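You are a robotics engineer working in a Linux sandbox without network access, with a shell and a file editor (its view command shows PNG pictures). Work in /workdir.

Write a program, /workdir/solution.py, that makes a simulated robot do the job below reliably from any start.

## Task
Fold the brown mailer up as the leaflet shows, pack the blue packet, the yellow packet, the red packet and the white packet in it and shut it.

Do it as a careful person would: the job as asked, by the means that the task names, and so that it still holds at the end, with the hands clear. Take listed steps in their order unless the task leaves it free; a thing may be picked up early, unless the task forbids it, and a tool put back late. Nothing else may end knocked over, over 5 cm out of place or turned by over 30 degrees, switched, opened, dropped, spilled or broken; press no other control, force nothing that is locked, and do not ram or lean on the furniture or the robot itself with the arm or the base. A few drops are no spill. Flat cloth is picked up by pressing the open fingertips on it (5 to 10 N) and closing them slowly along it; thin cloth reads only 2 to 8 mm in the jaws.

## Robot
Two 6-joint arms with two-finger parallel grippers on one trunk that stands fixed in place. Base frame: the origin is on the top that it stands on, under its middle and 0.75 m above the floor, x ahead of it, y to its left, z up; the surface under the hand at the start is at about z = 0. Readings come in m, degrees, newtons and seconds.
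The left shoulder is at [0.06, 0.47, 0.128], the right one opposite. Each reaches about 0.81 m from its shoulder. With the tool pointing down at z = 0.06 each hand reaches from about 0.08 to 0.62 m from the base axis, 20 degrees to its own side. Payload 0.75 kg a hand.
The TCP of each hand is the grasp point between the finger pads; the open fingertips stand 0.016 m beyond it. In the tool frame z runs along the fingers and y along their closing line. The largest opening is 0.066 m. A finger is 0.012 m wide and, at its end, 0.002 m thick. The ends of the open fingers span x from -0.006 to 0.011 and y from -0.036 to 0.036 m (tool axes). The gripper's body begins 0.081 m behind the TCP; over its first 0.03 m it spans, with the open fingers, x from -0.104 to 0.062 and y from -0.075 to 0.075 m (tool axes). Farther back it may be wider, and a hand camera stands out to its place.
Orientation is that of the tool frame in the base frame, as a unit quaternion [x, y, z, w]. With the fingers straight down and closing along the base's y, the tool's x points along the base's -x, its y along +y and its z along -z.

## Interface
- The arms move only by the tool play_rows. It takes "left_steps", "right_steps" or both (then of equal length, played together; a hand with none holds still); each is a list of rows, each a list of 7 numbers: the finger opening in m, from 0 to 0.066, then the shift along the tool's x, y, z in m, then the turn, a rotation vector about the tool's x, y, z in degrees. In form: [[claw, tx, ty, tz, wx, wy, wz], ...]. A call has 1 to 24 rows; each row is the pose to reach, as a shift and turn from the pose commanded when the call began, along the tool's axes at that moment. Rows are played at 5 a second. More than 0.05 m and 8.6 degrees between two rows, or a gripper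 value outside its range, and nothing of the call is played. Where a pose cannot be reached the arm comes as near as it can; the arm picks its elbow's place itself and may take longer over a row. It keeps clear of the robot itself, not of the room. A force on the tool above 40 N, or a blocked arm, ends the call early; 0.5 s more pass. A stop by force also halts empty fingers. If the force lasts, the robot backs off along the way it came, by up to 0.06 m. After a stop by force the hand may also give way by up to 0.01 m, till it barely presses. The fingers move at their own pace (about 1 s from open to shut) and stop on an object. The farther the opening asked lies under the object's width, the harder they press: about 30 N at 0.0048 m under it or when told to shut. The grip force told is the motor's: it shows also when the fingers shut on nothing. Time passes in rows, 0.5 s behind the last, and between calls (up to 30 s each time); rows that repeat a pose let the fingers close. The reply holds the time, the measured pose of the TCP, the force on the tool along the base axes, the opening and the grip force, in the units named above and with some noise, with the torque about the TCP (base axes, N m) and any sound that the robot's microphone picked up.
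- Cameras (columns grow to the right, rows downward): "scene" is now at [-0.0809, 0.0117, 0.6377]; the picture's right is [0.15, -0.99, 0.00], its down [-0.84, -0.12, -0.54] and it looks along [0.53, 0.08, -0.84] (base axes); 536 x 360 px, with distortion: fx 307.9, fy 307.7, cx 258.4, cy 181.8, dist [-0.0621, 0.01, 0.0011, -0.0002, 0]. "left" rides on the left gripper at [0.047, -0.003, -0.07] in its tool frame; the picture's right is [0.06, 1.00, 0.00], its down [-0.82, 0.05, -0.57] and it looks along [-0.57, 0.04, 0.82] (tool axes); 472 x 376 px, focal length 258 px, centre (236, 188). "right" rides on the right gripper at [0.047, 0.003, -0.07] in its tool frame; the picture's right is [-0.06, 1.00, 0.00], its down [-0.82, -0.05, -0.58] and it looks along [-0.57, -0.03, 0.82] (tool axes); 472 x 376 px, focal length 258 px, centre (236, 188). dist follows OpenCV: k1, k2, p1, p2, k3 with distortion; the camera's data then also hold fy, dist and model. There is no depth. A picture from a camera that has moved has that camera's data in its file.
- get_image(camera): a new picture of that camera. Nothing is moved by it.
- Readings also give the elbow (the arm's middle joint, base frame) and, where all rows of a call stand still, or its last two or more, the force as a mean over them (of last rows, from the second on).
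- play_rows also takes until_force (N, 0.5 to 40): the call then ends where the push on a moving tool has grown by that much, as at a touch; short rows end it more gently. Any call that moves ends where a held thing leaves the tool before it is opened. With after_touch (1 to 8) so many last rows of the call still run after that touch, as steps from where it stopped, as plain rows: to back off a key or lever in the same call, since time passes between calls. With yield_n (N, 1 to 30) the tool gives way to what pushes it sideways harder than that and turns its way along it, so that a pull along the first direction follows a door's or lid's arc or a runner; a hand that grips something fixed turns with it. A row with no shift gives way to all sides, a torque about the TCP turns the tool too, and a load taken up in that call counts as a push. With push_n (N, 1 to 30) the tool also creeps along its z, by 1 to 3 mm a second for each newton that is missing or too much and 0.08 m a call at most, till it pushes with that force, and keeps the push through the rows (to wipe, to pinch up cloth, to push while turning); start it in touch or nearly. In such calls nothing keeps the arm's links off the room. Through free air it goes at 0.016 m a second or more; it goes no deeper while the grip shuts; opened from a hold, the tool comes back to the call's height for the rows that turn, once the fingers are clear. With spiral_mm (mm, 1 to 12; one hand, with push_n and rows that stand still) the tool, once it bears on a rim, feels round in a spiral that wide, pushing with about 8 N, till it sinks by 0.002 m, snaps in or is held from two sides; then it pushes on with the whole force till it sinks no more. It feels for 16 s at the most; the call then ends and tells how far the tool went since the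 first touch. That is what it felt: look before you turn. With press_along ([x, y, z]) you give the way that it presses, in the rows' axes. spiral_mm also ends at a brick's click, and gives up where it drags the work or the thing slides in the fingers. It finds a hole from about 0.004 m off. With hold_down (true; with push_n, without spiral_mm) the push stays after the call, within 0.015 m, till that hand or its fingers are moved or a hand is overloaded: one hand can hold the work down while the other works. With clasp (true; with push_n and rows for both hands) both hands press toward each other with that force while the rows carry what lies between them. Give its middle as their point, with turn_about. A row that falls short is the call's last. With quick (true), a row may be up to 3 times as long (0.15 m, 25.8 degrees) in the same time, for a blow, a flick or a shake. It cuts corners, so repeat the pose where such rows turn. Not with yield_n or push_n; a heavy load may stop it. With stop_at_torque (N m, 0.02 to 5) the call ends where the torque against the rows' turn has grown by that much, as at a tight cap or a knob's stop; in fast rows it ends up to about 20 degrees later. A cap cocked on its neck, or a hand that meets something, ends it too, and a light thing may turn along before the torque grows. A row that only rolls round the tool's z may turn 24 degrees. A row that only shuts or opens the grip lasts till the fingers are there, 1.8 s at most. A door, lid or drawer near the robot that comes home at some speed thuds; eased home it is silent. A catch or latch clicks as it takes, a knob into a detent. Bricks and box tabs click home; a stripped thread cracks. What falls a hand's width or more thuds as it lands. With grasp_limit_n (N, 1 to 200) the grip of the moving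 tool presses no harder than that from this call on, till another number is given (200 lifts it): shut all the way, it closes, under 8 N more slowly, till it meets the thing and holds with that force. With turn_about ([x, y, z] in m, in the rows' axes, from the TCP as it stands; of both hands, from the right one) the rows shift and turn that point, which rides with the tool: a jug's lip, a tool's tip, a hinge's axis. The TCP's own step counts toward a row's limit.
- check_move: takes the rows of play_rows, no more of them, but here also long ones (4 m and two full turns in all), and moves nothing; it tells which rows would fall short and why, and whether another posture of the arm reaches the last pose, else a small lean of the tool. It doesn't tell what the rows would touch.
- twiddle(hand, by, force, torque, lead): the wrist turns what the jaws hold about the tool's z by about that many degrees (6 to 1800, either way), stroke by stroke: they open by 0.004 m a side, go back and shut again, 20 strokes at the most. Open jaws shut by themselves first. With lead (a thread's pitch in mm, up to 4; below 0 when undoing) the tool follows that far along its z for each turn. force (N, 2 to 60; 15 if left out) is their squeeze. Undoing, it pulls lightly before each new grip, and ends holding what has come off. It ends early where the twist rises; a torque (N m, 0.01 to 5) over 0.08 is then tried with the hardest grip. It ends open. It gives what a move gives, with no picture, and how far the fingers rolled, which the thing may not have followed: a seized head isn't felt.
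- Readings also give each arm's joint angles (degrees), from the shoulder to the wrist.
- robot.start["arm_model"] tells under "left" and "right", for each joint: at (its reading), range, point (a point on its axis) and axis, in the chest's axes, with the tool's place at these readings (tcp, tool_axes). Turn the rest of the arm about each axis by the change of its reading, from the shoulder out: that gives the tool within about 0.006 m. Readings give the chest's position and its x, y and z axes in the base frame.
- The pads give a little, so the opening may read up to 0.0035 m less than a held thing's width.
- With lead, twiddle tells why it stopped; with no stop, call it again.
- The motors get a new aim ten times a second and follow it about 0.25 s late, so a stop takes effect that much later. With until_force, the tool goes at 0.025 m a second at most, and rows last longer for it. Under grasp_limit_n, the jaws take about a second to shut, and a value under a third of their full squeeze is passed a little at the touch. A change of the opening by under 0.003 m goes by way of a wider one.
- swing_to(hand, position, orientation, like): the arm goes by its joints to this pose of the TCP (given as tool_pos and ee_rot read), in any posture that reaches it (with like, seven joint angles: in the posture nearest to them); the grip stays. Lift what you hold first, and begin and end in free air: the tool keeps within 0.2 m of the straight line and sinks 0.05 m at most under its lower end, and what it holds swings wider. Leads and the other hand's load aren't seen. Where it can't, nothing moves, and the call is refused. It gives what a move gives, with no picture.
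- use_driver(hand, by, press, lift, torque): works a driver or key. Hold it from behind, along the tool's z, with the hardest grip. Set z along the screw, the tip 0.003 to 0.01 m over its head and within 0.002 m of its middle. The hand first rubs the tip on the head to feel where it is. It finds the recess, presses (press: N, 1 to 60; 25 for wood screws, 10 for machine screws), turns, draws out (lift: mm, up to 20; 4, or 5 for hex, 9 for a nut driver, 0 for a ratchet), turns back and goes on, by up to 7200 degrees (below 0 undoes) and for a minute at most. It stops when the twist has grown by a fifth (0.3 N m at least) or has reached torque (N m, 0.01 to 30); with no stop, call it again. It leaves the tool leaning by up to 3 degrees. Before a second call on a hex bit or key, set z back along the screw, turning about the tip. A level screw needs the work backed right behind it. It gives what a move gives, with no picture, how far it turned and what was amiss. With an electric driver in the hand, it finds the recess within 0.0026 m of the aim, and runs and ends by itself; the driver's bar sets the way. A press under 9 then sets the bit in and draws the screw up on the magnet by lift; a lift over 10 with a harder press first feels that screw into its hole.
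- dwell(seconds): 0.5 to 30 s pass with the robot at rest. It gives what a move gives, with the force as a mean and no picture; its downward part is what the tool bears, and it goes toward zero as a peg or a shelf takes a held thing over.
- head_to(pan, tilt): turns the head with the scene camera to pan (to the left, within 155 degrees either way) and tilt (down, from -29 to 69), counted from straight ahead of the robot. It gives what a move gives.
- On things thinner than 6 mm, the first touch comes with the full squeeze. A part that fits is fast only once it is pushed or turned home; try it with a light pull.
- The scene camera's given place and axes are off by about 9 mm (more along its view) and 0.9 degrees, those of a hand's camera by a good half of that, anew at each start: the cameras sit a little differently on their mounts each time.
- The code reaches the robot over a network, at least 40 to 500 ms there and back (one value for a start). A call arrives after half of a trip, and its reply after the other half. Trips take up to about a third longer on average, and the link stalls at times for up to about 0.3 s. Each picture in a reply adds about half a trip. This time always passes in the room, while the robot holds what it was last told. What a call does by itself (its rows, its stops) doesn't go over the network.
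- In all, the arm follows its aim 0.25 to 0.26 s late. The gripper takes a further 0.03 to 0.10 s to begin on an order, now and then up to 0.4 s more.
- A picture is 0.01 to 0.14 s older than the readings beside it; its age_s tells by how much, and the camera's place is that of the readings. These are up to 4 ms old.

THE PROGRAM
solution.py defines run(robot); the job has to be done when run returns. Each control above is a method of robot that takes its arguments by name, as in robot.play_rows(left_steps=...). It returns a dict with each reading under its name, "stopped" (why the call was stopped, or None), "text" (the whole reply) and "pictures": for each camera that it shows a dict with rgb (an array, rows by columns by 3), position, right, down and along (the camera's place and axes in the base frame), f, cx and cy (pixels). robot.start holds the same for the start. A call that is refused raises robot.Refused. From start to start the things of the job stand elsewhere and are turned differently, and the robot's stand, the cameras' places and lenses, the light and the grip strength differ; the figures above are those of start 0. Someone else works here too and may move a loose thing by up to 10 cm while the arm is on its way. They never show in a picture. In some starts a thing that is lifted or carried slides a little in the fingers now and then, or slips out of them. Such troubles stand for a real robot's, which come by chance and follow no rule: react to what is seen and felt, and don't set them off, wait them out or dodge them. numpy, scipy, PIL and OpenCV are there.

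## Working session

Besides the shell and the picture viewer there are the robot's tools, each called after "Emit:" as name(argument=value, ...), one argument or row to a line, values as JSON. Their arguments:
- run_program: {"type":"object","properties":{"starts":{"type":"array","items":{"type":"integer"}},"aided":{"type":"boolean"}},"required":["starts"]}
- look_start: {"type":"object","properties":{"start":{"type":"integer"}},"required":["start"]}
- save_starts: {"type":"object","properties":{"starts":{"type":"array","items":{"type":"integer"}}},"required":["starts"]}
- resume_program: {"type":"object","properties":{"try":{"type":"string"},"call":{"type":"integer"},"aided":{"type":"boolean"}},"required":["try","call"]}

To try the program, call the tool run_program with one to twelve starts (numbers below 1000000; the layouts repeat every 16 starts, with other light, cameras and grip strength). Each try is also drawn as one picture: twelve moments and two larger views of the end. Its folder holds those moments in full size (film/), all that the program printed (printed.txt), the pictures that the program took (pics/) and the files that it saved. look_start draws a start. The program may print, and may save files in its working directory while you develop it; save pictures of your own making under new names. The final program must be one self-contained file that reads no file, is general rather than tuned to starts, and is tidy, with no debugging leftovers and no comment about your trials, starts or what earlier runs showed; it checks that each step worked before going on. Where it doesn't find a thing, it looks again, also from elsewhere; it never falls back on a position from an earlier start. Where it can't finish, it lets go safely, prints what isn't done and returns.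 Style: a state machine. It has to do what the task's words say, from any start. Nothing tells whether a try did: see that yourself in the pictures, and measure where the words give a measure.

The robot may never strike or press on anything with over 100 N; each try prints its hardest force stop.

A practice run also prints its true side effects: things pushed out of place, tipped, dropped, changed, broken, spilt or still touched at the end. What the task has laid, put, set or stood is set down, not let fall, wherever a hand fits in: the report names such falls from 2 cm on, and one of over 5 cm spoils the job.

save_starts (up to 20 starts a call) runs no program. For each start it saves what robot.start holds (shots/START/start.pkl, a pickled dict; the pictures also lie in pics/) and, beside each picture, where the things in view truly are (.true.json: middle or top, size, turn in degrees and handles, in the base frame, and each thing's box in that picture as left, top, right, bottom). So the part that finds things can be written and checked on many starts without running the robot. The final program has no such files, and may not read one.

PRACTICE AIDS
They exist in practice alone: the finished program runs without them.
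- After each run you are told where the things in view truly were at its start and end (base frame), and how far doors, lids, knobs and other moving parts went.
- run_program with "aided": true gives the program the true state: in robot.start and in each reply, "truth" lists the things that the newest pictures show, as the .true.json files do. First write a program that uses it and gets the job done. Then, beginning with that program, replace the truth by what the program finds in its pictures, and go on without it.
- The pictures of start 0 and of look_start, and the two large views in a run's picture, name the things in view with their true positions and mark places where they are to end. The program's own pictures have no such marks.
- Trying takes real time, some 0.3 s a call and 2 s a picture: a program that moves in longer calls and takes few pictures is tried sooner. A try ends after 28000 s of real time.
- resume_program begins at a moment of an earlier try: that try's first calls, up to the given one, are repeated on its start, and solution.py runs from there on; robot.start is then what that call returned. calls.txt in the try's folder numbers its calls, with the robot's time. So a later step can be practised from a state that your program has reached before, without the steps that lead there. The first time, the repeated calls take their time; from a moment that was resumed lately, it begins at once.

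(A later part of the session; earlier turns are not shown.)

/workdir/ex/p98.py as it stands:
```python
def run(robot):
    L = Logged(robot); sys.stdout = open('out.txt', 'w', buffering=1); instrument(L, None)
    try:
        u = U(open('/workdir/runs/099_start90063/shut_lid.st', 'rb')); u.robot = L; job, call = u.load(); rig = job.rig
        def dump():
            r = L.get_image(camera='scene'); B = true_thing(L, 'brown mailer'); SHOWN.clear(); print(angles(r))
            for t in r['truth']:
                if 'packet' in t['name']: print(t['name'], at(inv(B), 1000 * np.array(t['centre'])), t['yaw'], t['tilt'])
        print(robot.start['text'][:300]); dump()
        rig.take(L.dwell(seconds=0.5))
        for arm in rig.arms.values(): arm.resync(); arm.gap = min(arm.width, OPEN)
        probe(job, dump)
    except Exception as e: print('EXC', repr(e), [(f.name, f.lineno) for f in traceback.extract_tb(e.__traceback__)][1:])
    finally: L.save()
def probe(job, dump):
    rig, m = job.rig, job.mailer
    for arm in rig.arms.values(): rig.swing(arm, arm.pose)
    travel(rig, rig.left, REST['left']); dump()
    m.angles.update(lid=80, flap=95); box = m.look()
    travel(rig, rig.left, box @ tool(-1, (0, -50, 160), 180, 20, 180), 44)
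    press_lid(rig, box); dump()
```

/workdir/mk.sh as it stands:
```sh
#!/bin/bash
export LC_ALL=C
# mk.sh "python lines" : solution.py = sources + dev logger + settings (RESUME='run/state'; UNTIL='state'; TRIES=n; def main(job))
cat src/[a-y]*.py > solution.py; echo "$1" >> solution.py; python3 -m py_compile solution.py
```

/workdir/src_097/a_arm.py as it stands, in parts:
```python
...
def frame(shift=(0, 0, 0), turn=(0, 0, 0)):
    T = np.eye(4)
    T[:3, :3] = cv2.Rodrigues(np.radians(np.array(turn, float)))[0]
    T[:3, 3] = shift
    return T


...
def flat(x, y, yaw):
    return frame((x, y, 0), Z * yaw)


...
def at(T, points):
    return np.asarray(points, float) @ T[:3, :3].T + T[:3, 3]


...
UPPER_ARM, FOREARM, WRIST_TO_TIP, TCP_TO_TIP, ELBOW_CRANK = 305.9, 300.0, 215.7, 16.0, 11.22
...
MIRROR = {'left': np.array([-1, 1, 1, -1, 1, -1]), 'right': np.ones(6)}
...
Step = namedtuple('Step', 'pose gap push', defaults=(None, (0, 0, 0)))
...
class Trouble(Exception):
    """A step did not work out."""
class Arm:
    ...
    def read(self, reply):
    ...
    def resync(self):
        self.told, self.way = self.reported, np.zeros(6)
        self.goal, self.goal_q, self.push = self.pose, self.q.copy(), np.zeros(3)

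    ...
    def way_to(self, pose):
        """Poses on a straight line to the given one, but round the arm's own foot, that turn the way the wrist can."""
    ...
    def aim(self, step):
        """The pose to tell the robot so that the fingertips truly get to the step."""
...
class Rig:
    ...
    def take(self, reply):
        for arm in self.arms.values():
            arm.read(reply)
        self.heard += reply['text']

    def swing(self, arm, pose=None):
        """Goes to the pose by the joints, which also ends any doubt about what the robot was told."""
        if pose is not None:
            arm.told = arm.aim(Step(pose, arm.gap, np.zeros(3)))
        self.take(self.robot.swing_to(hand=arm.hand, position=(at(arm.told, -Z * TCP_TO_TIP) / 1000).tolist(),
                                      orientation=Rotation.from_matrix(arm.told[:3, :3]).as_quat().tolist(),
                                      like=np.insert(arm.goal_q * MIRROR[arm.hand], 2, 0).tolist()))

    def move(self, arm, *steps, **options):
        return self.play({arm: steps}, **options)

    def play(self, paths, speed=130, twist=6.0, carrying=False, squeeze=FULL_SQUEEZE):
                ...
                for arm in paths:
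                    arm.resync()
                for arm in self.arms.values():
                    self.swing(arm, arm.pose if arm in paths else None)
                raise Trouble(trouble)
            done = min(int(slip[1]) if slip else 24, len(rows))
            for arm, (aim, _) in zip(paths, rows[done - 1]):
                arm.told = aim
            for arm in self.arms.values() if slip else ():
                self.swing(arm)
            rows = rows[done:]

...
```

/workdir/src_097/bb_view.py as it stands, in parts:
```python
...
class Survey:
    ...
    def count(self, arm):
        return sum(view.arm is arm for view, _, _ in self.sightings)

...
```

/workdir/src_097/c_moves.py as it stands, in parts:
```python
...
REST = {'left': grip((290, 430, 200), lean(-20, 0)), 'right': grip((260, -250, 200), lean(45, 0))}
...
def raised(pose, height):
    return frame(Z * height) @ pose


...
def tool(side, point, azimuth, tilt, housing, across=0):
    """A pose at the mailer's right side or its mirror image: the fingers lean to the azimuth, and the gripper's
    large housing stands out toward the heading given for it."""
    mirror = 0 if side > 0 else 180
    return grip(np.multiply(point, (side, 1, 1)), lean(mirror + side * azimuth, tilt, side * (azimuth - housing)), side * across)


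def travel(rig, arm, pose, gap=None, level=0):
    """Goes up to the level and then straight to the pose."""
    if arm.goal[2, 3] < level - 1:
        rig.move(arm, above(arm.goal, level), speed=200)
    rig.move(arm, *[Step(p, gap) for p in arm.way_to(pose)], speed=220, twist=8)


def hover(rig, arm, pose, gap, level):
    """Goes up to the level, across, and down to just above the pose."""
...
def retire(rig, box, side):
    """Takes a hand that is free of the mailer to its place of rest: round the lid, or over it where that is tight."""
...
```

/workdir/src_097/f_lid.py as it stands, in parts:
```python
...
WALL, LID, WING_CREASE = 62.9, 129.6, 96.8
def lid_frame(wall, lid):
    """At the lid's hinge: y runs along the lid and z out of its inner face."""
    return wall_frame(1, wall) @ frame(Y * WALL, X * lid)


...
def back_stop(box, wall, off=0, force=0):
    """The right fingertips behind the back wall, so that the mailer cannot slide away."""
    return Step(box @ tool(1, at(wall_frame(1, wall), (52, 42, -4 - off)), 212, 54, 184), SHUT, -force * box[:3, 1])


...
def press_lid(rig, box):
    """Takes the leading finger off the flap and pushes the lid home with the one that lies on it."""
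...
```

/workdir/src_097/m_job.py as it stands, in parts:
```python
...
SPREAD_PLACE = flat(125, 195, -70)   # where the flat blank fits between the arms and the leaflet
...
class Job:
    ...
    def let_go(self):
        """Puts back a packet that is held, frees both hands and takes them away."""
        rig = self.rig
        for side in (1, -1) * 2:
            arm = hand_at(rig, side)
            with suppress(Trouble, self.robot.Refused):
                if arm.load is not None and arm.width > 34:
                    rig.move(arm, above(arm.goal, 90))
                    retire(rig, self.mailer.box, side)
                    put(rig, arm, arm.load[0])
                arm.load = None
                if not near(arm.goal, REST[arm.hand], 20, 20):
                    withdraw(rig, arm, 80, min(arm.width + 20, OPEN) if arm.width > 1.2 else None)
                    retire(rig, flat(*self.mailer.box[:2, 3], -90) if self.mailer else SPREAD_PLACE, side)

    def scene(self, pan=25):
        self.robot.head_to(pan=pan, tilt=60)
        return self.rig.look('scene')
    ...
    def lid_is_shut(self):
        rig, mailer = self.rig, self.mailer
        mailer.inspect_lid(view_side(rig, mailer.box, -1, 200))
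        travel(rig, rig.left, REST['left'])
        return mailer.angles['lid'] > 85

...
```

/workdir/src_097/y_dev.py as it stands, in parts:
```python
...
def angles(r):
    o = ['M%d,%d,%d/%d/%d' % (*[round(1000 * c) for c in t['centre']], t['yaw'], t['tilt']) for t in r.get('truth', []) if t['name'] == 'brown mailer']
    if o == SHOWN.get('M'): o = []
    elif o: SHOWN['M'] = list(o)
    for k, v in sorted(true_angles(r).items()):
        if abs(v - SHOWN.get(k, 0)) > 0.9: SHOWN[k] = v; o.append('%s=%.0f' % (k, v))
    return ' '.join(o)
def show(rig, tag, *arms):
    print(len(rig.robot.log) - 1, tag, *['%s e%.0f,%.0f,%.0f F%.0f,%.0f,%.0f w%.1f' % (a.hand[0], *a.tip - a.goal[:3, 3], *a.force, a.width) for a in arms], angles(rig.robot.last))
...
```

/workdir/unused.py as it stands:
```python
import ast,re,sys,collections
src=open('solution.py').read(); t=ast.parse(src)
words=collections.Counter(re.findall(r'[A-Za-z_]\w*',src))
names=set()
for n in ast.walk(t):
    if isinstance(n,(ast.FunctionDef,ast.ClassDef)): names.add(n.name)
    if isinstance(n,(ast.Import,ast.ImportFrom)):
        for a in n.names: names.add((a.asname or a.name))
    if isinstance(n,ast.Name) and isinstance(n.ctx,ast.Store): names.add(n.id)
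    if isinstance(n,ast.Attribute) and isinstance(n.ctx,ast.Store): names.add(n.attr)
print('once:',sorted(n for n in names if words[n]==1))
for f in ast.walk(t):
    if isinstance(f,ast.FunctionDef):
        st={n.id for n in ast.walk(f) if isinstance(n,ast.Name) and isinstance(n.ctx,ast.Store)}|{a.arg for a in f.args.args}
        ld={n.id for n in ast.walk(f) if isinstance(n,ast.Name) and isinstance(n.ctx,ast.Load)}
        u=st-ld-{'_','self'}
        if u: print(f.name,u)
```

```bash
cd /workdir; grep -B2 -A3 "STOP.*stopped (.* hand): the [af]" runs/0[789]*/out.txt | cut -c6-170; grep -n "swing\|resync" src/[a-x]*.py dry.py; grep -n "width" src/d_fold.py; sed -n '/^class SlotGrip/,/^def hold_flap/p' src/d_fold.py
```

```text
075_start11/out.txt-330  .travel<roll_side r e-0,-1,-3 F2,0,4 w65.9 rfe=84 row=39
075_start11/out.txt-TEXT 331 ['right hand out of reach, approached as far as the arm can: row 10 (row 10: joint 6 at its end (1 is at the shoulder); short by 0.006 m
075_start11/out.txt:STOP 333 stopped (right hand): the arm was blocked (hand on something outside); the commanded pose is now the measured one
075_start11/out.txt-333  .roll_side r e45,-9,7 F1,-0,2 w62.2 M257,78,4/-82/2 bw=88 fw=81 lbe=90 lfe=70 rbe=109 rfe=106 riw=95 row=60 rwt=18
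075_start11/out.txt-roll right wall: a pose was out of reach
075_start11/out.txt-334  .withdraw<let_go r e19,-3,2 F5,8,-3 w65.9 M250,75,2/-83/0 bw=83 fw=77 lbe=88 llw=1 rfe=87 riw=63 row=50

075_start6/out.txt-437  .travel<roll_side l e0,-1,1 F2,2,5 w65.6 low=40
075_start6/out.txt-TEXT 438 ['left hand out of reach, approached as far as the arm can: row 11 (row 11: joint 6 at its end (1 is at the shoulder); short by 0.005 m a
075_start6/out.txt:STOP 439 stopped (left hand): the force on the tool passed its limit at 40 N (the readings are from after the stop); the commanded pose is now the
075_start6/out.txt-440  .roll_side l e44,19,1 F2,-3,4 w65.9 M233,78,2/-94/0 bw=87 fw=87 lbe=85 lfe=85 liw=68 low=49 lwt=50
075_start6/out.txt-roll left wall: a pose was out of reach
075_start6/out.txt-441  .withdraw<let_go r e-0,2,2 F0,2,-7 w28.5 M233,77,2/-94/0 riw=97

075_start6/out.txt-458  .travel<roll_side l e-0,1,-1 F1,3,5 w65.9 low=48
075_start6/out.txt-TEXT 459 ['left hand out of reach, approached as far as the arm can: row 11 (row 11: joint 6 at its end (1 is at the shoulder); short by 0.006 m a
075_start6/out.txt:STOP 460 stopped (left hand): the force on the tool passed its limit at 61 N (the readings are from after the stop); the commanded pose is now the
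075_start6/out.txt-461  .roll_side l e58,16,10 F0,2,-3 w64.3 M232,74,2/-93/0 bw=88 fw=88 lbe=102 lwt=62
075_start6/out.txt-roll left wall: a pose was out of reach
075_start6/out.txt-462  .withdraw<let_go r e-0,0,2 F-0,-1,-6 w28.5 M231,74,2/-93/0 lbe=96 lfe=96 liw=60 lwt=60

075_start7/out.txt-377  .travel<roll_side r e0,-0,-3 F2,-0,4 w65.8 M257,87,2/-89/0 lbe=87 lfe=74 rfe=88 row=48
075_start7/out.txt-TEXT 378 ['right hand out of reach, approached as far as the arm can: row 10 (row 10: joint 6 at its end (1 is at the shoulder); short by 0.007 m 
075_start7/out.txt:STOP 380 stopped (right hand): the arm was blocked (hand on something outside); the commanded pose is now the measured one
075_start7/out.txt-380  .roll_side r e38,-10,2 F0,-1,3 w62.0 M266,89,2/-84/0 bw=84 fw=85 lbe=91 lfe=79 rbe=92 rfe=95 riw=84 row=57 rwt=28
075_start7/out.txt-roll right wall: a pose was out of reach
075_start7/out.txt-381  .withdraw<let_go r e18,-5,1 F5,8,-3 w66.0 bw=81 lbe=90 llw=1 riw=62 row=50

075_start8/out.txt-398  .travel<roll_side r e1,-1,-2 F3,-0,5 w66.1 lfe=75
075_start8/out.txt-TEXT 399 ['right hand out of reach, approached as far as the arm can: row 9 (row 9: joint 6 at its end (1 is at the shoulder); short by 0.004 m an
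075_start8/out.txt:STOP 401 stopped (right hand): the arm was blocked (hand on something outside); the commanded pose is now the measured one
075_start8/out.txt-401  .roll_side r e38,-13,3 F0,1,3 w63.3 M253,72,3/-84/1 bw=82 fw=85 lbe=90 lfe=74 low=1 rbe=111 rfe=111 riw=93 row=54 rwt=25
075_start8/out.txt-roll right wall: a pose was out of reach
075_start8/out.txt-402  .withdraw<let_go r e20,-7,2 F6,9,-2 w66.1 M253,71,2/-84/0 bw=72 lbe=87 lfe=72 rfe=89 riw=62 row=50 rwt=23
src/a_arm.py:155:        self.resync()
src/a_arm.py:167:    def resync(self):
src/a_arm.py:268:    def swing(self, arm, pose=None):
src/a_arm.py:272:        self.take(self.robot.swing_to(hand=arm.hand, position=(at(arm.told, -Z * TCP_TO_TIP) / 1000).tolist(),
src/a_arm.py:300:                    arm.resync()
src/a_arm.py:302:                    self.swing(arm, arm.pose if arm in paths else None)
src/a_arm.py:308:                self.swing(arm)
src/m_job.py:199:            rig.swing(arm, REST[arm.hand])
dry.py:25:def fake_swing(self,a,p): a.aim(Step(p,a.gap,np.zeros(3))); a.q=a.goal_q.copy()
dry.py:26:Rig.swing=fake_swing
dry.py:33:for a in job.rig.arms.values(): job.rig.swing(a,REST[a.hand])
dry.py:35:    for s in SEATS: job.rig.swing(job.rig.left,grip((380,470,44),lean(0,0))); job.rig.left.gap=30; stow(job.rig,job.mailer.box,*s)
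37:            if 40 < arm.width < 47:
61:        require(0.3 * thickness < self.arm.width < thickness + 4, f'the {self.arm.hand} hand missed the card')
136:    require(0.8 < rig.right.width < 6, 'the right hand missed the ear')
260:        if arm.width > 10:
262:    require(arm.width <= 10, 'the inner wall does not close')
class SlotGrip(Grip):
    """The left hand pinches the flat floor between two of its slots, which the fingertips' corners sink into."""

    def __init__(self, rig, box, side):
        arm, hold = rig.left, rot(Z, 90 - 90 * side) @ frame((SLOT, 0, CARD)) @ lean(0, 30) @ frame(-X * 8.4)
        hover(rig, arm, box @ hold, 62, 70)
        height = feel_down(rig, arm, box @ hold)
        aim = frame((arm.goal[:3, 3] - arm.tip) * (1, 1, 0) + Z * height) @ box
        vigour = np.interp(arm.q[4], (10, 25), (0.5, 1))  # a straight wrist makes the force read high
        for u in (0, -2, 2, -4, 4, -6, 6):
            def fingers(shift, gap, z=0):
                return Step(aim @ frame((u + shift * vigour, 0, z)) @ hold, gap, (z == 0) * -7 * vigour * Z)

            rig.move(arm, raised(arm.goal, 4), fingers(0, 62, 5), WAIT, WAIT, fingers(0, 62, 1), fingers(0, 62),
                     fingers(2.5, 55), fingers(-2.5, 48), *[fingers(0, 38)] * 3, speed=30)
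            if 40 < arm.width < 47:
                super().__init__(rig, -1, box, frame((u, 0, height)) @ hold)
                return
        raise Trouble('the fingertips missed the slots')

    def slide(self, goal):
        self.rig.move(self.arm, *[raised(blend(self.box, goal, t) @ self.hold, 2) for t in np.linspace(0, 1, 9)], speed=80, twist=3)
        self.box = goal

    def lift(self, height):
        return raised(self.box @ self.hold, height)

    def release(self):
        self.rig.move(self.arm, self.lift(0), Step(None, 54), WAIT, WAIT, self.lift(40))


class PanelGrip(Grip):
    """A hand grips a standing panel; edge is how far the card reaches out on that hand's side."""

    def __init__(self, rig, side, box, hold, edge, gap, level, thickness):
        super().__init__(rig, side, box, hold)
        self.edge = side * edge * X
        travel(rig, self.arm, backed(box @ hold, 70), gap, level)
        rig.move(self.arm, box @ hold, Step(None, 0), WAIT, WAIT)
        require(0.3 * thickness < self.arm.width < thickness + 4, f'the {self.arm.hand} hand missed the card')

    def lift(self, height):
        """Tips the mailer over the edge on this hand's side, so that the other side rises."""
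        return self.box @ frame(self.edge, Y * self.side * height / 6) @ frame(-self.edge) @ self.hold

    def carry(self, goal):
        self.rig.move(self.arm, raised(self.box @ self.hold, 12), raised(goal @ self.hold, 12), goal @ self.hold, speed=90, twist=3)
        self.box = goal

    def release(self):
        withdraw(self.rig, self.arm, 65, 40)
        retire(self.rig, self.box, self.side)


def hold_flap(rig, box, hinge):
```

```bash
cd /workdir && python3 - <<'E'
def sub(f,a,b):
    s=open(f).read(); assert s.count(a)==1,(f,a); open(f,'w').write(s.replace(a,b))
f='src/a_arm.py'
s=open(f).read()
a=s[s.index("    def swing(self, arm, pose=None):"):s.index("    def move(self, arm, *steps")]
sub(f,a,'''    def swing(self, arm):
        """Goes by the joints to the pose that the arm was told. Returns why it was stopped, if it was."""
        reply = self.robot.swing_to(hand=arm.hand, position=(at(arm.told, -Z * TCP_TO_TIP) / 1000).tolist(),
                                    orientation=Rotation.from_matrix(arm.told[:3, :3]).as_quat().tolist(),
                                    like=np.insert(arm.goal_q * MIRROR[arm.hand], 2, 0).tolist())
        self.take(reply)
        return reply['stopped']

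    def tell(self, poses=()):
        """Tells both arms their poses outright, or new ones. Rows count from these, and any stop makes the robot forget them."""
        for arm, pose in dict(poses).items():
            arm.told = arm.aim(Step(pose, arm.gap, np.zeros(3)))
        for _ in range(5):
            trouble = self.swing(self.left) or self.swing(self.right)
            if not trouble:
                return
            if 'left the tool' not in trouble:
                break
        for arm in self.arms.values():
            arm.resync()
        raise Trouble(trouble)

''')
sub(f,'''                for arm in self.arms.values():
                    self.swing(arm, arm.pose if arm in paths else None)
''','''                self.tell({arm: arm.pose for arm in paths})
''')
sub(f,'''            for arm in self.arms.values() if slip else ():
                self.swing(arm)
''','''            if slip:
                self.tell()
''')
f='src/m_job.py'
sub(f,'''        for arm in rig.arms.values():
            rig.swing(arm, REST[arm.hand])
''','''        rig.tell({arm: REST[hand] for hand, arm in rig.arms.items()})
''')
sub(f,'''if self.mailer else SPREAD_PLACE, side)
''','''if self.mailer else SPREAD_PLACE, side)
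        with suppress(Trouble, self.robot.Refused):
            rig.tell()
''')
sub('src/c_moves.py','''for p in arm.way_to(pose)], speed=220, twist=8)
''','''for p in arm.way_to(pose)], speed=220, twist=8)
    if np.linalg.norm(arm.tip - pose[:3, 3]) > 10:
        rig.tell()
''')
E
cat > ex/p98c.py <<'E'
def probe(job, dump):
    rig, m = job.rig, job.mailer; box = m.box = flat(240.3, 82.4, -90.3)
    def fingers(lid, flap, tilt, off=0, force=3):
        F = lid_frame(90, lid) @ frame(Y * LID, X * flap)
        pose = frame(at(F, (0, 35 + lid / 18, -2.5 - off)), X * tilt) @ tool(-1, (0, 22, 0), 180, 20, 180)
        return Step(box @ pose, 44, force * (box @ F)[:3, 2])
    rig.left.aim(fingers(60, 109, 40)); rig.left.told = rig.left.aim(fingers(68, 107, 45.3)); rig.right.told = rig.right.aim(back_stop(box, 90, force=1.5))
    rig.tell(); show(rig, 'told', rig.left, rig.right)
    rig.move(rig.left, fingers(72, 106, 48), speed=60)
    m.angles.update(lid=90, flap=88)
    press_lid(rig, box)
    rig.move(rig.right, frame(box[:3, :3] @ (100, 12, 50)) @ rig.right.goal); retire(rig, box, 1)
    print(job.lid_is_shut())
    rig.left.told = frame((12, 0, -14)) @ rig.left.told
    travel(rig, rig.left, raised(REST['left'], 30)); show(rig, 'net', rig.left)
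    job.let_go(); show(rig, 'end', rig.left, rig.right)
E
./mk.sh "$(cat ex/p98.py ex/p98c.py)"; diff -r src_097 src
```

```text
diff -r src_097/a_arm.py src/a_arm.py
268,270c268,278
<     def swing(self, arm, pose=None):
<         """Goes to the pose by the joints, which also ends any doubt about what the robot was told."""
<         if pose is not None:
---
>     def swing(self, arm):
>         """Goes by the joints to the pose that the arm was told. Returns why it was stopped, if it was."""
>         reply = self.robot.swing_to(hand=arm.hand, position=(at(arm.told, -Z * TCP_TO_TIP) / 1000).tolist(),
>                                     orientation=Rotation.from_matrix(arm.told[:3, :3]).as_quat().tolist(),
>                                     like=np.insert(arm.goal_q * MIRROR[arm.hand], 2, 0).tolist())
>         self.take(reply)
>         return reply['stopped']
> 
>     def tell(self, poses=()):
>         """Tells both arms their poses outright, or new ones. Rows count from these, and any stop makes the robot forget them."""
>         for arm, pose in dict(poses).items():
272,274c280,288
<         self.take(self.robot.swing_to(hand=arm.hand, position=(at(arm.told, -Z * TCP_TO_TIP) / 1000).tolist(),
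<                                       orientation=Rotation.from_matrix(arm.told[:3, :3]).as_quat().tolist(),
<                                       like=np.insert(arm.goal_q * MIRROR[arm.hand], 2, 0).tolist()))
---
>         for _ in range(5):
>             trouble = self.swing(self.left) or self.swing(self.right)
>             if not trouble:
>                 return
>             if 'left the tool' not in trouble:
>                 break
>         for arm in self.arms.values():
>             arm.resync()
>         raise Trouble(trouble)
301,302c315
<                 for arm in self.arms.values():
<                     self.swing(arm, arm.pose if arm in paths else None)
---
>                 self.tell({arm: arm.pose for arm in paths})
307,308c320,321
<             for arm in self.arms.values() if slip else ():
<                 self.swing(arm)
---
>             if slip:
>                 self.tell()
diff -r src_097/c_moves.py src/c_moves.py
46a47,48
>     if np.linalg.norm(arm.tip - pose[:3, 3]) > 10:
>         rig.tell()
diff -r src_097/m_job.py src/m_job.py
65a66,67
>         with suppress(Trouble, self.robot.Refused):
>             rig.tell()
198,199c200
<         for arm in rig.arms.values():
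<             rig.swing(arm, REST[arm.hand])
---
>         rig.tell({arm: REST[hand] for hand, arm in rig.arms.items()})
```

Emit:
resume_program(
  try="098_start90063",
  call=504,
  aided=true,
)

```text
start 90063: the program ran to its end; ended at 1207 s after 24 calls; force stops 0; side effects: none; picture: runs/102_start90063/film.png
truly, at the start (base frame, m): brown mailer middle [0.113, 0.271, 0.002], turned -114.0 degrees; blue packet middle [0.507, 0.444, 0.008], turned 68.0 degrees; brown mailer inside top [0.117, 0.269, 0.003], turned -114.0 degrees; yellow packet middle [0.285, -0.062, 0.008], turned 77.0 degrees; red packet middle [0.463, 0.311, 0.008], turned 150.0 degrees; white packet middle [0.357, 0.074, 0.011], turned -104.0 degrees; brown mailer right lid wing middle [0.242, 0.08, 0.002], turned to 0.0 degrees (shut 90.0, open 0.0); brown mailer left back ear middle [0.257, 0.354, 0.002], turned to 0.0 degrees (shut 90.0, open 0.0); brown mailer left lid wing middle [0.342, 0.3, 0.002], turned to 0.0 degrees (shut 90.0, open 0.0); brown mailer tuck flap middle [0.375, 0.152, 0.002], turned to -0.0 degrees (shut 90.0, open 0.0); brown mailer right back ear middle [0.146, 0.108, 0.002], turned to 0.0 degrees (shut 90.0, open 0.0); leaflet middle [0.525, -0.052, 0.133], turned -92.0 degrees; brown mailer lid middle [0.291, 0.191, 0.002], turned to -0.0 degrees (shut 90.0, open 0.0); brown mailer left wall top middle [0.186, 0.43, 0.002], turned to 0.0 degrees (shut 90.0, open 0.0); brown mailer left inner wall middle [0.2, 0.462, 0.002], turned to 0.0 degrees (shut 90.0, open 0.0); wide steel spring middle [0.2, -0.185, 0.01], turned -70.0 degrees
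truly, at the end (base frame, m): white neck cover middle [0.275, -0.21, 0.007], turned -78.0 degrees; wide steel spring middle [0.2, -0.185, 0.01], turned -70.0 degrees; black grip pad middle [0.195, -0.255, 0.004], turned -105.0 degrees; large grey hook middle [0.301, -0.326, 0.005], turned -10.0 degrees; brown mailer right wall top middle [0.236, -0.026, 0.064], turned to 91.7 degrees (shut 90.0, open 0.0); blue hanger jaw middle [0.074, -0.243, 0.012], turned -96.0 degrees; white hanger lever middle [0.094, -0.166, 0.004], turned -85.0 degrees; brown mailer right outer wall middle [0.236, -0.03, 0.033], turned to 89.6 degrees (shut 90.0, open 0.0); brown mailer left wall top middle [0.246, 0.184, 0.064], turned to 92.4 degrees (shut 90.0, open 0.0); brown mailer right inner wall middle [0.236, -0.023, 0.033], turned to 87.6 degrees (shut 90.0, open 0.0); brown mailer left outer wall middle [0.246, 0.187, 0.033], turned to 89.6 degrees (shut 90.0, open 0.0); brown mailer left inner wall middle [0.245, 0.18, 0.033], turned to 86.9 degrees (shut 90.0, open 0.0); brown mailer left lid wing middle [0.245, 0.175, 0.039], turned to 90.6 degrees (shut 90.0, open 0.0); teal dryer arm middle [0.475, 0.598, 0.008], turned -173.0 degrees; grey end stop middle [0.02, -0.34, 0.007], turned -100.0 degrees; leaflet middle [0.525, -0.052, 0.133], turned -92.0 degrees
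truly, parts that move: brown mailer right lid wing turns from 90 (shut) to 0 (open) degrees: 0 at the start, 0 to 90.9 on the way, 90.9 at the end; brown mailer left back ear turns from 90 (shut) to 0 (open) degrees: 0 at the start, 0 to 0 on the way, 0 at the end; brown mailer left lid wing turns from 90 (shut) to 0 (open) degrees: 0 at the start, 0 to 90.6 on the way, 90.6 at the end; brown mailer tuck flap turns from 90 (shut) to 0 (open) degrees: -0 at the start, -0 to 110.7 on the way, 88.7 at the end; brown mailer right back ear turns from 90 (shut) to 0 (open) degrees: 0 at the start, 0 to 0 on the way, 0 at the end; brown mailer lid turns from 90 (shut) to 0 (open) degrees: -0 at the start, -0 to 90.8 on the way, 90.8 at the end; brown mailer left wall top turns from 90 (shut) to 0 (open) degrees: 0 at the start, 0 to 92.5 on the way, 92.4 at the end; brown mailer left inner wall turns from 90 (shut) to 0 (open) degrees: 0 at the start, 0 to 86.9 on the way, 86.9 at the end
```

```bash
cd /workdir && tail -n +15 runs/102_*/out.txt
```

```text
STOP 6 stopped in row 6 (left hand): the held thing left the tool; the commanded pose is now the measured one
9  .press_lid l e5,-0,0 F-0,7,2 w66.1 M243,80,2/-91/0 l=78 tf=97
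10  .press_lid l e2,1,-1 F-0,4,5 w66.1 M243,80,2/-92/0 l=91 tf=89
11  .press_lid l e1,-1,0 F1,-3,-6 w66.1 
12  .probe r e0,-1,1 F11,8,-6 w0.0 M241,79,2/-93/0
13  .retire r e1,-0,1 F10,6,-5 w0.0 
14  .travel<retire r e0,2,1 F1,1,-6 w0.0 
15  .travel<view_side l e0,-2,-1 F-5,2,-5 w66.1 
16 INSPECT lid 90
17  .travel<lid_is_shut l e1,-0,0 F-6,1,-5 w66.1 llw=91 low=90
True
18  .travel<probe l e-11,1,13 F-3,1,-6 w66.1 
20 net l e2,-0,5 F0,-0,5 w66.1 
21  .withdraw<let_go l e-0,1,-1 F-6,1,-7 w66.1 
22  .travel<retire l e2,1,2 F6,-0,4 w66.1 
24 end l e1,1,0 F10,-2,3 w66.1 r e1,1,4 F5,4,0 w0.0 
```

```bash
cd /workdir && export LC_ALL=C && cat src/[a-x]*.py > solution.py && python3 -m py_compile solution.py && cp solution.py solution_103.py && cp -r src src_103 && python3 unused.py; awk 'length>135' solution.py | wc -l; python3 -c "print([(n,n%16) for n in range(120004,120004+17*12,17)])"
```

```text
once: []
0
[(120004, 4), (120021, 5), (120038, 6), (120055, 7), (120072, 8), (120089, 9), (120106, 10), (120123, 11), (120140, 12), (120157, 13), (120174, 14), (120191, 15)]
```

Emit:
run_program(
  starts=[120004,120021,120038,120055,120072,120089,120106,120123,120140,120157,120174,120191],
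)

```text
start 120004: the program ran to its end; ended at 1282 s after 522 calls; force stops 0; side effects: none; picture: runs/103_start120004/film.png
truly, at the start (base frame, m): brown mailer middle [0.233, 0.37, 0.002], turned -91.0 degrees; blue packet middle [0.597, 0.291, 0.008], turned -121.0 degrees; brown mailer inside top [0.237, 0.37, 0.003], turned -91.0 degrees; yellow packet middle [0.302, 0.02, 0.008], turned -47.0 degrees; red packet middle [0.363, 0.103, 0.008], turned 11.0 degrees; white packet middle [0.157, 0.046, 0.008], turned -5.0 degrees; brown mailer right inner wall middle [0.228, 0.161, 0.002], turned to 0.0 degrees (shut 90.0, open 0.0); leaflet middle [0.541, -0.046, 0.133], turned -91.0 degrees; wide steel spring middle [0.2, -0.185, 0.01], turned -70.0 degrees; white neck cover middle [0.275, -0.21, 0.007], turned -78.0 degrees; brown mailer right wall top middle [0.229, 0.196, 0.002], turned to 0.0 degrees (shut 90.0, open 0.0); brown mailer right back ear middle [0.327, 0.233, 0.002], turned to 0.0 degrees (shut 90.0, open 0.0); brown mailer right outer wall middle [0.23, 0.23, 0.002], turned to 0.0 degrees (shut 90.0, open 0.0); brown mailer back wall middle [0.332, 0.368, 0.002], turned to -0.0 degrees (shut 90.0, open 0.0); white hanger lever middle [0.094, -0.166, 0.004], turned -85.0 degrees; brown mailer lid middle [0.428, 0.366, 0.002], turned to 0.0 degrees (shut 90.0, open 0.0)
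truly, at the end (base frame, m): white neck cover middle [0.275, -0.21, 0.007], turned -78.0 degrees; wide steel spring middle [0.2, -0.185, 0.01], turned -70.0 degrees; large grey hook middle [0.301, -0.326, 0.005], turned -10.0 degrees; black grip pad middle [0.195, -0.255, 0.004], turned -105.0 degrees; brown mailer right wall top middle [0.235, -0.022, 0.064], turned to 93.5 degrees (shut 90.0, open 0.0); blue hanger jaw middle [0.074, -0.243, 0.012], turned -96.0 degrees; brown mailer left wall top middle [0.244, 0.189, 0.064], turned to 92.2 degrees (shut 90.0, open 0.0); white hanger lever middle [0.094, -0.166, 0.004], turned -85.0 degrees; brown mailer right outer wall middle [0.234, -0.025, 0.033], turned to 89.6 degrees (shut 90.0, open 0.0); brown mailer right inner wall middle [0.235, -0.018, 0.033], turned to 85.9 degrees (shut 90.0, open 0.0); brown mailer right front ear middle [0.195, -0.02, 0.034], turned to 89.5 degrees (shut 90.0, open 0.0); brown mailer left outer wall middle [0.244, 0.192, 0.033], turned to 89.6 degrees (shut 90.0, open 0.0); brown mailer left inner wall middle [0.244, 0.185, 0.033], turned to 87.2 degrees (shut 90.0, open 0.0); brown mailer left lid wing middle [0.243, 0.18, 0.039], turned to 90.8 degrees (shut 90.0, open 0.0); teal dryer arm middle [0.475, 0.598, 0.008], turned -173.0 degrees; grey end stop middle [0.02, -0.34, 0.007], turned -100.0 degrees
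truly, parts that move: brown mailer right inner wall turns from 90 (shut) to 0 (open) degrees: 0 at the start, 0 to 110 on the way, 85.9 at the end; brown mailer right wall top turns from 90 (shut) to 0 (open) degrees: 0 at the start, 0 to 98.1 on the way, 93.5 at the end; brown mailer right back ear turns from 90 (shut) to 0 (open) degrees: 0 at the start, -33.2 to 167.4 on the way, 89.6 at the end; brown mailer right outer wall turns from 90 (shut) to 0 (open) degrees: 0 at the start, 0 to 90.4 on the way, 89.6 at the end; brown mailer back wall turns from 90 (shut) to 0 (open) degrees: -0 at the start, -0.6 to 140.5 on the way, 91.2 at the end; brown mailer lid turns from 90 (shut) to 0 (open) degrees: 0 at the start, -1.6 to 90.8 on the way, 90.8 at the end; brown mailer left back ear turns from 90 (shut) to 0 (open) degrees: 0 at the start, -1.2 to 168.2 on the way, 89.6 at the end; brown mailer left outer wall turns from 90 (shut) to 0 (open) degrees: 0 at the start, 0 to 90.4 on the way, 89.6 at the end
The mailer is folded, packed and shut.

start 120021: the program ran to its end; ended at 50 s after 60 calls; force stops 0; side effects: none; picture: runs/103_start120021/film.png
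truly, at the start (base frame, m): brown mailer middle [0.136, 0.254, 0.002], turned -104.0 degrees; blue packet middle [0.362, 0.079, 0.01], turned 127.0 degrees; brown mailer inside top [0.14, 0.253, 0.003], turned -104.0 degrees; yellow packet middle [0.226, -0.07, 0.008], turned -86.0 degrees; red packet middle [0.554, 0.227, 0.008], turned -3.0 degrees; white packet middle [0.342, -0.06, 0.008], turned 111.0 degrees; leaflet middle [0.494, -0.56, 0.133], turned -90.0 degrees; large grey hook middle [0.301, -0.376, 0.005], turned -10.0 degrees; brown mailer left lid wing middle [0.355, 0.325, 0.002], turned to 0.0 degrees (shut 90.0, open 0.0); brown mailer left back ear middle [0.262, 0.362, 0.002], turned to 0.0 degrees (shut 90.0, open 0.0); teal dryer arm middle [0.475, 0.548, 0.008], turned -173.0 degrees; brown mailer left inner wall middle [0.186, 0.457, 0.002], turned to 0.0 degrees (shut 90.0, open 0.0); brown mailer left wall top middle [0.178, 0.424, 0.002], turned to 0.0 degrees (shut 90.0, open 0.0); brown mailer left outer wall middle [0.169, 0.39, 0.002], turned to -0.0 degrees (shut 90.0, open 0.0); white neck cover middle [0.275, -0.26, 0.007], turned -78.0 degrees; brown mailer lid middle [0.325, 0.208, 0.002], turned to -0.0 degrees (shut 90.0, open 0.0)
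truly, at the end (base frame, m): brown mailer middle [0.136, 0.254, 0.002], turned -104.0 degrees; blue packet middle [0.362, 0.079, 0.01], turned 127.0 degrees; brown mailer inside top [0.14, 0.253, 0.003], turned -104.0 degrees; yellow packet middle [0.226, -0.07, 0.008], turned -86.0 degrees; red packet middle [0.554, 0.227, 0.008], turned -3.0 degrees; white packet middle [0.342, -0.06, 0.008], turned 111.0 degrees; white neck cover middle [0.275, -0.26, 0.007], turned -78.0 degrees; wide steel spring middle [0.2, -0.235, 0.01], turned -70.0 degrees; brown mailer left back ear middle [0.262, 0.362, 0.002], turned to 0.0 degrees (shut 90.0, open 0.0); black grip pad middle [0.195, -0.305, 0.004], turned -105.0 degrees; brown mailer left inner wall middle [0.186, 0.457, 0.002], turned to 0.0 degrees (shut 90.0, open 0.0); brown mailer left wall top middle [0.178, 0.424, 0.002], turned to 0.0 degrees (shut 90.0, open 0.0); large grey hook middle [0.301, -0.376, 0.005], turned -10.0 degrees; brown mailer left lid wing middle [0.355, 0.325, 0.002], turned to 0.0 degrees (shut 90.0, open 0.0); brown mailer left outer wall middle [0.169, 0.39, 0.002], turned to -0.0 degrees (shut 90.0, open 0.0); white hanger lever middle [0.094, -0.216, 0.004], turned -85.0 degrees
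truly, parts that move: brown mailer left lid wing turns from 90 (shut) to 0 (open) degrees: 0 at the start, 0 to 0 on the way, 0 at the end; brown mailer left back ear turns from 90 (shut) to 0 (open) degrees: 0 at the start, 0 to 0 on the way, 0 at the end; brown mailer left inner wall turns from 90 (shut) to 0 (open) degrees: 0 at the start, 0 to 0 on the way, 0 at the end; brown mailer left wall top turns from 90 (shut) to 0 (open) degrees: 0 at the start, 0 to 0 on the way, 0 at the end; brown mailer left outer wall turns from 90 (shut) to 0 (open) degrees: -0 at the start, -0 to -0 on the way, -0 at the end; brown mailer lid turns from 90 (shut) to 0 (open) degrees: -0 at the start, -0 to -0 on the way, -0 at the end; brown mailer back wall turns from 90 (shut) to 0 (open) degrees: -0 at the start, -0 to -0 on the way, -0 at the end
find things: the flat mailer is not to be seen
find things: the flat mailer is not to be seen
find things: the flat mailer is not to be seen
find things: the flat mailer is not to be seen
find things: the flat mailer is not to be seen
find things: the flat mailer is not to be seen
Not done: "find things" and the steps after it. Packed: nothing.

start 120038: the program ran to its end; ended at 1194 s after 525 calls; force stops 0; side effects: none; picture: runs/103_start120038/film.png
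truly, at the start (base frame, m): brown mailer middle [0.096, 0.266, 0.002], turned -92.0 degrees; blue packet middle [0.499, 0.289, 0.008], turned 32.0 degrees; brown mailer inside top [0.1, 0.266, 0.003], turned -92.0 degrees; yellow packet middle [0.257, 0.033, 0.008], turned -13.0 degrees; red packet middle [0.455, 0.384, 0.008], turned -107.0 degrees; white packet middle [0.227, -0.085, 0.008], turned -3.0 degrees; leaflet middle [0.496, -0.043, 0.133], turned -87.0 degrees; brown mailer right lid wing middle [0.287, 0.138, 0.002], turned to 0.0 degrees (shut 90.0, open 0.0); brown mailer right back ear middle [0.187, 0.128, 0.002], turned to 0.0 degrees (shut 90.0, open 0.0); brown mailer left lid wing middle [0.297, 0.379, 0.002], turned to 0.0 degrees (shut 90.0, open 0.0); brown mailer left back ear middle [0.198, 0.397, 0.002], turned to 0.0 degrees (shut 90.0, open 0.0); brown mailer right inner wall middle [0.087, 0.057, 0.002], turned to 0.0 degrees (shut 90.0, open 0.0); brown mailer right wall top middle [0.088, 0.092, 0.002], turned to 0.0 degrees (shut 90.0, open 0.0); brown mailer lid middle [0.29, 0.258, 0.002], turned to -0.0 degrees (shut 90.0, open 0.0); brown mailer right outer wall middle [0.09, 0.127, 0.002], turned to 0.0 degrees (shut 90.0, open 0.0); wide steel spring middle [0.2, -0.235, 0.01], turned -70.0 degrees
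truly, at the end (base frame, m): white neck cover middle [0.275, -0.26, 0.007], turned -78.0 degrees; wide steel spring middle [0.2, -0.235, 0.01], turned -70.0 degrees; black grip pad middle [0.195, -0.305, 0.004], turned -105.0 degrees; large grey hook middle [0.301, -0.376, 0.005], turned -10.0 degrees; white hanger lever middle [0.094, -0.216, 0.004], turned -85.0 degrees; brown mailer right wall top middle [0.219, -0.026, 0.064], turned to 93.8 degrees (shut 90.0, open 0.0); blue hanger jaw middle [0.074, -0.293, 0.012], turned -96.0 degrees; brown mailer left wall top middle [0.228, 0.184, 0.065], turned to 89.7 degrees (shut 90.0, open 0.0); brown mailer right outer wall middle [0.219, -0.029, 0.033], turned to 89.6 degrees (shut 90.0, open 0.0); brown mailer right inner wall middle [0.219, -0.022, 0.033], turned to 85.5 degrees (shut 90.0, open 0.0); teal dryer arm middle [0.475, 0.548, 0.008], turned -173.0 degrees; brown mailer left outer wall middle [0.229, 0.188, 0.033], turned to 89.6 degrees (shut 90.0, open 0.0); brown mailer left inner wall middle [0.228, 0.181, 0.034], turned to 89.6 degrees (shut 90.0, open 0.0); brown mailer left lid wing middle [0.228, 0.177, 0.039], turned to 89.1 degrees (shut 90.0, open 0.0); leaflet middle [0.499, -0.043, 0.133], turned -88.0 degrees; grey end stop middle [0.02, -0.39, 0.007], turned -100.0 degrees
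truly, parts that move: brown mailer right lid wing turns from 90 (shut) to 0 (open) degrees: 0 at the start, -3.2 to 172 on the way, 92.5 at the end; brown mailer right back ear turns from 90 (shut) to 0 (open) degrees: 0 at the start, -33.3 to 164 on the way, 89.6 at the end; brown mailer left lid wing turns from 90 (shut) to 0 (open) degrees: 0 at the start, 0 to 172 on the way, 89.1 at the end; brown mailer left back ear turns from 90 (shut) to 0 (open) degrees: 0 at the start, -1.2 to 168.4 on the way, 89.6 at the end; brown mailer right inner wall turns from 90 (shut) to 0 (open) degrees: 0 at the start, 0 to 110.3 on the way, 85.5 at the end; brown mailer right wall top turns from 90 (shut) to 0 (open) degrees: 0 at the start, 0 to 97.9 on the way, 93.8 at the end; brown mailer lid turns from 90 (shut) to 0 (open) degrees: -0 at the start, -1.4 to 90.8 on the way, 90.8 at the end; brown mailer right outer wall turns from 90 (shut) to 0 (open) degrees: 0 at the start, 0 to 90.4 on the way, 89.6 at the end
The mailer is folded, packed and shut.

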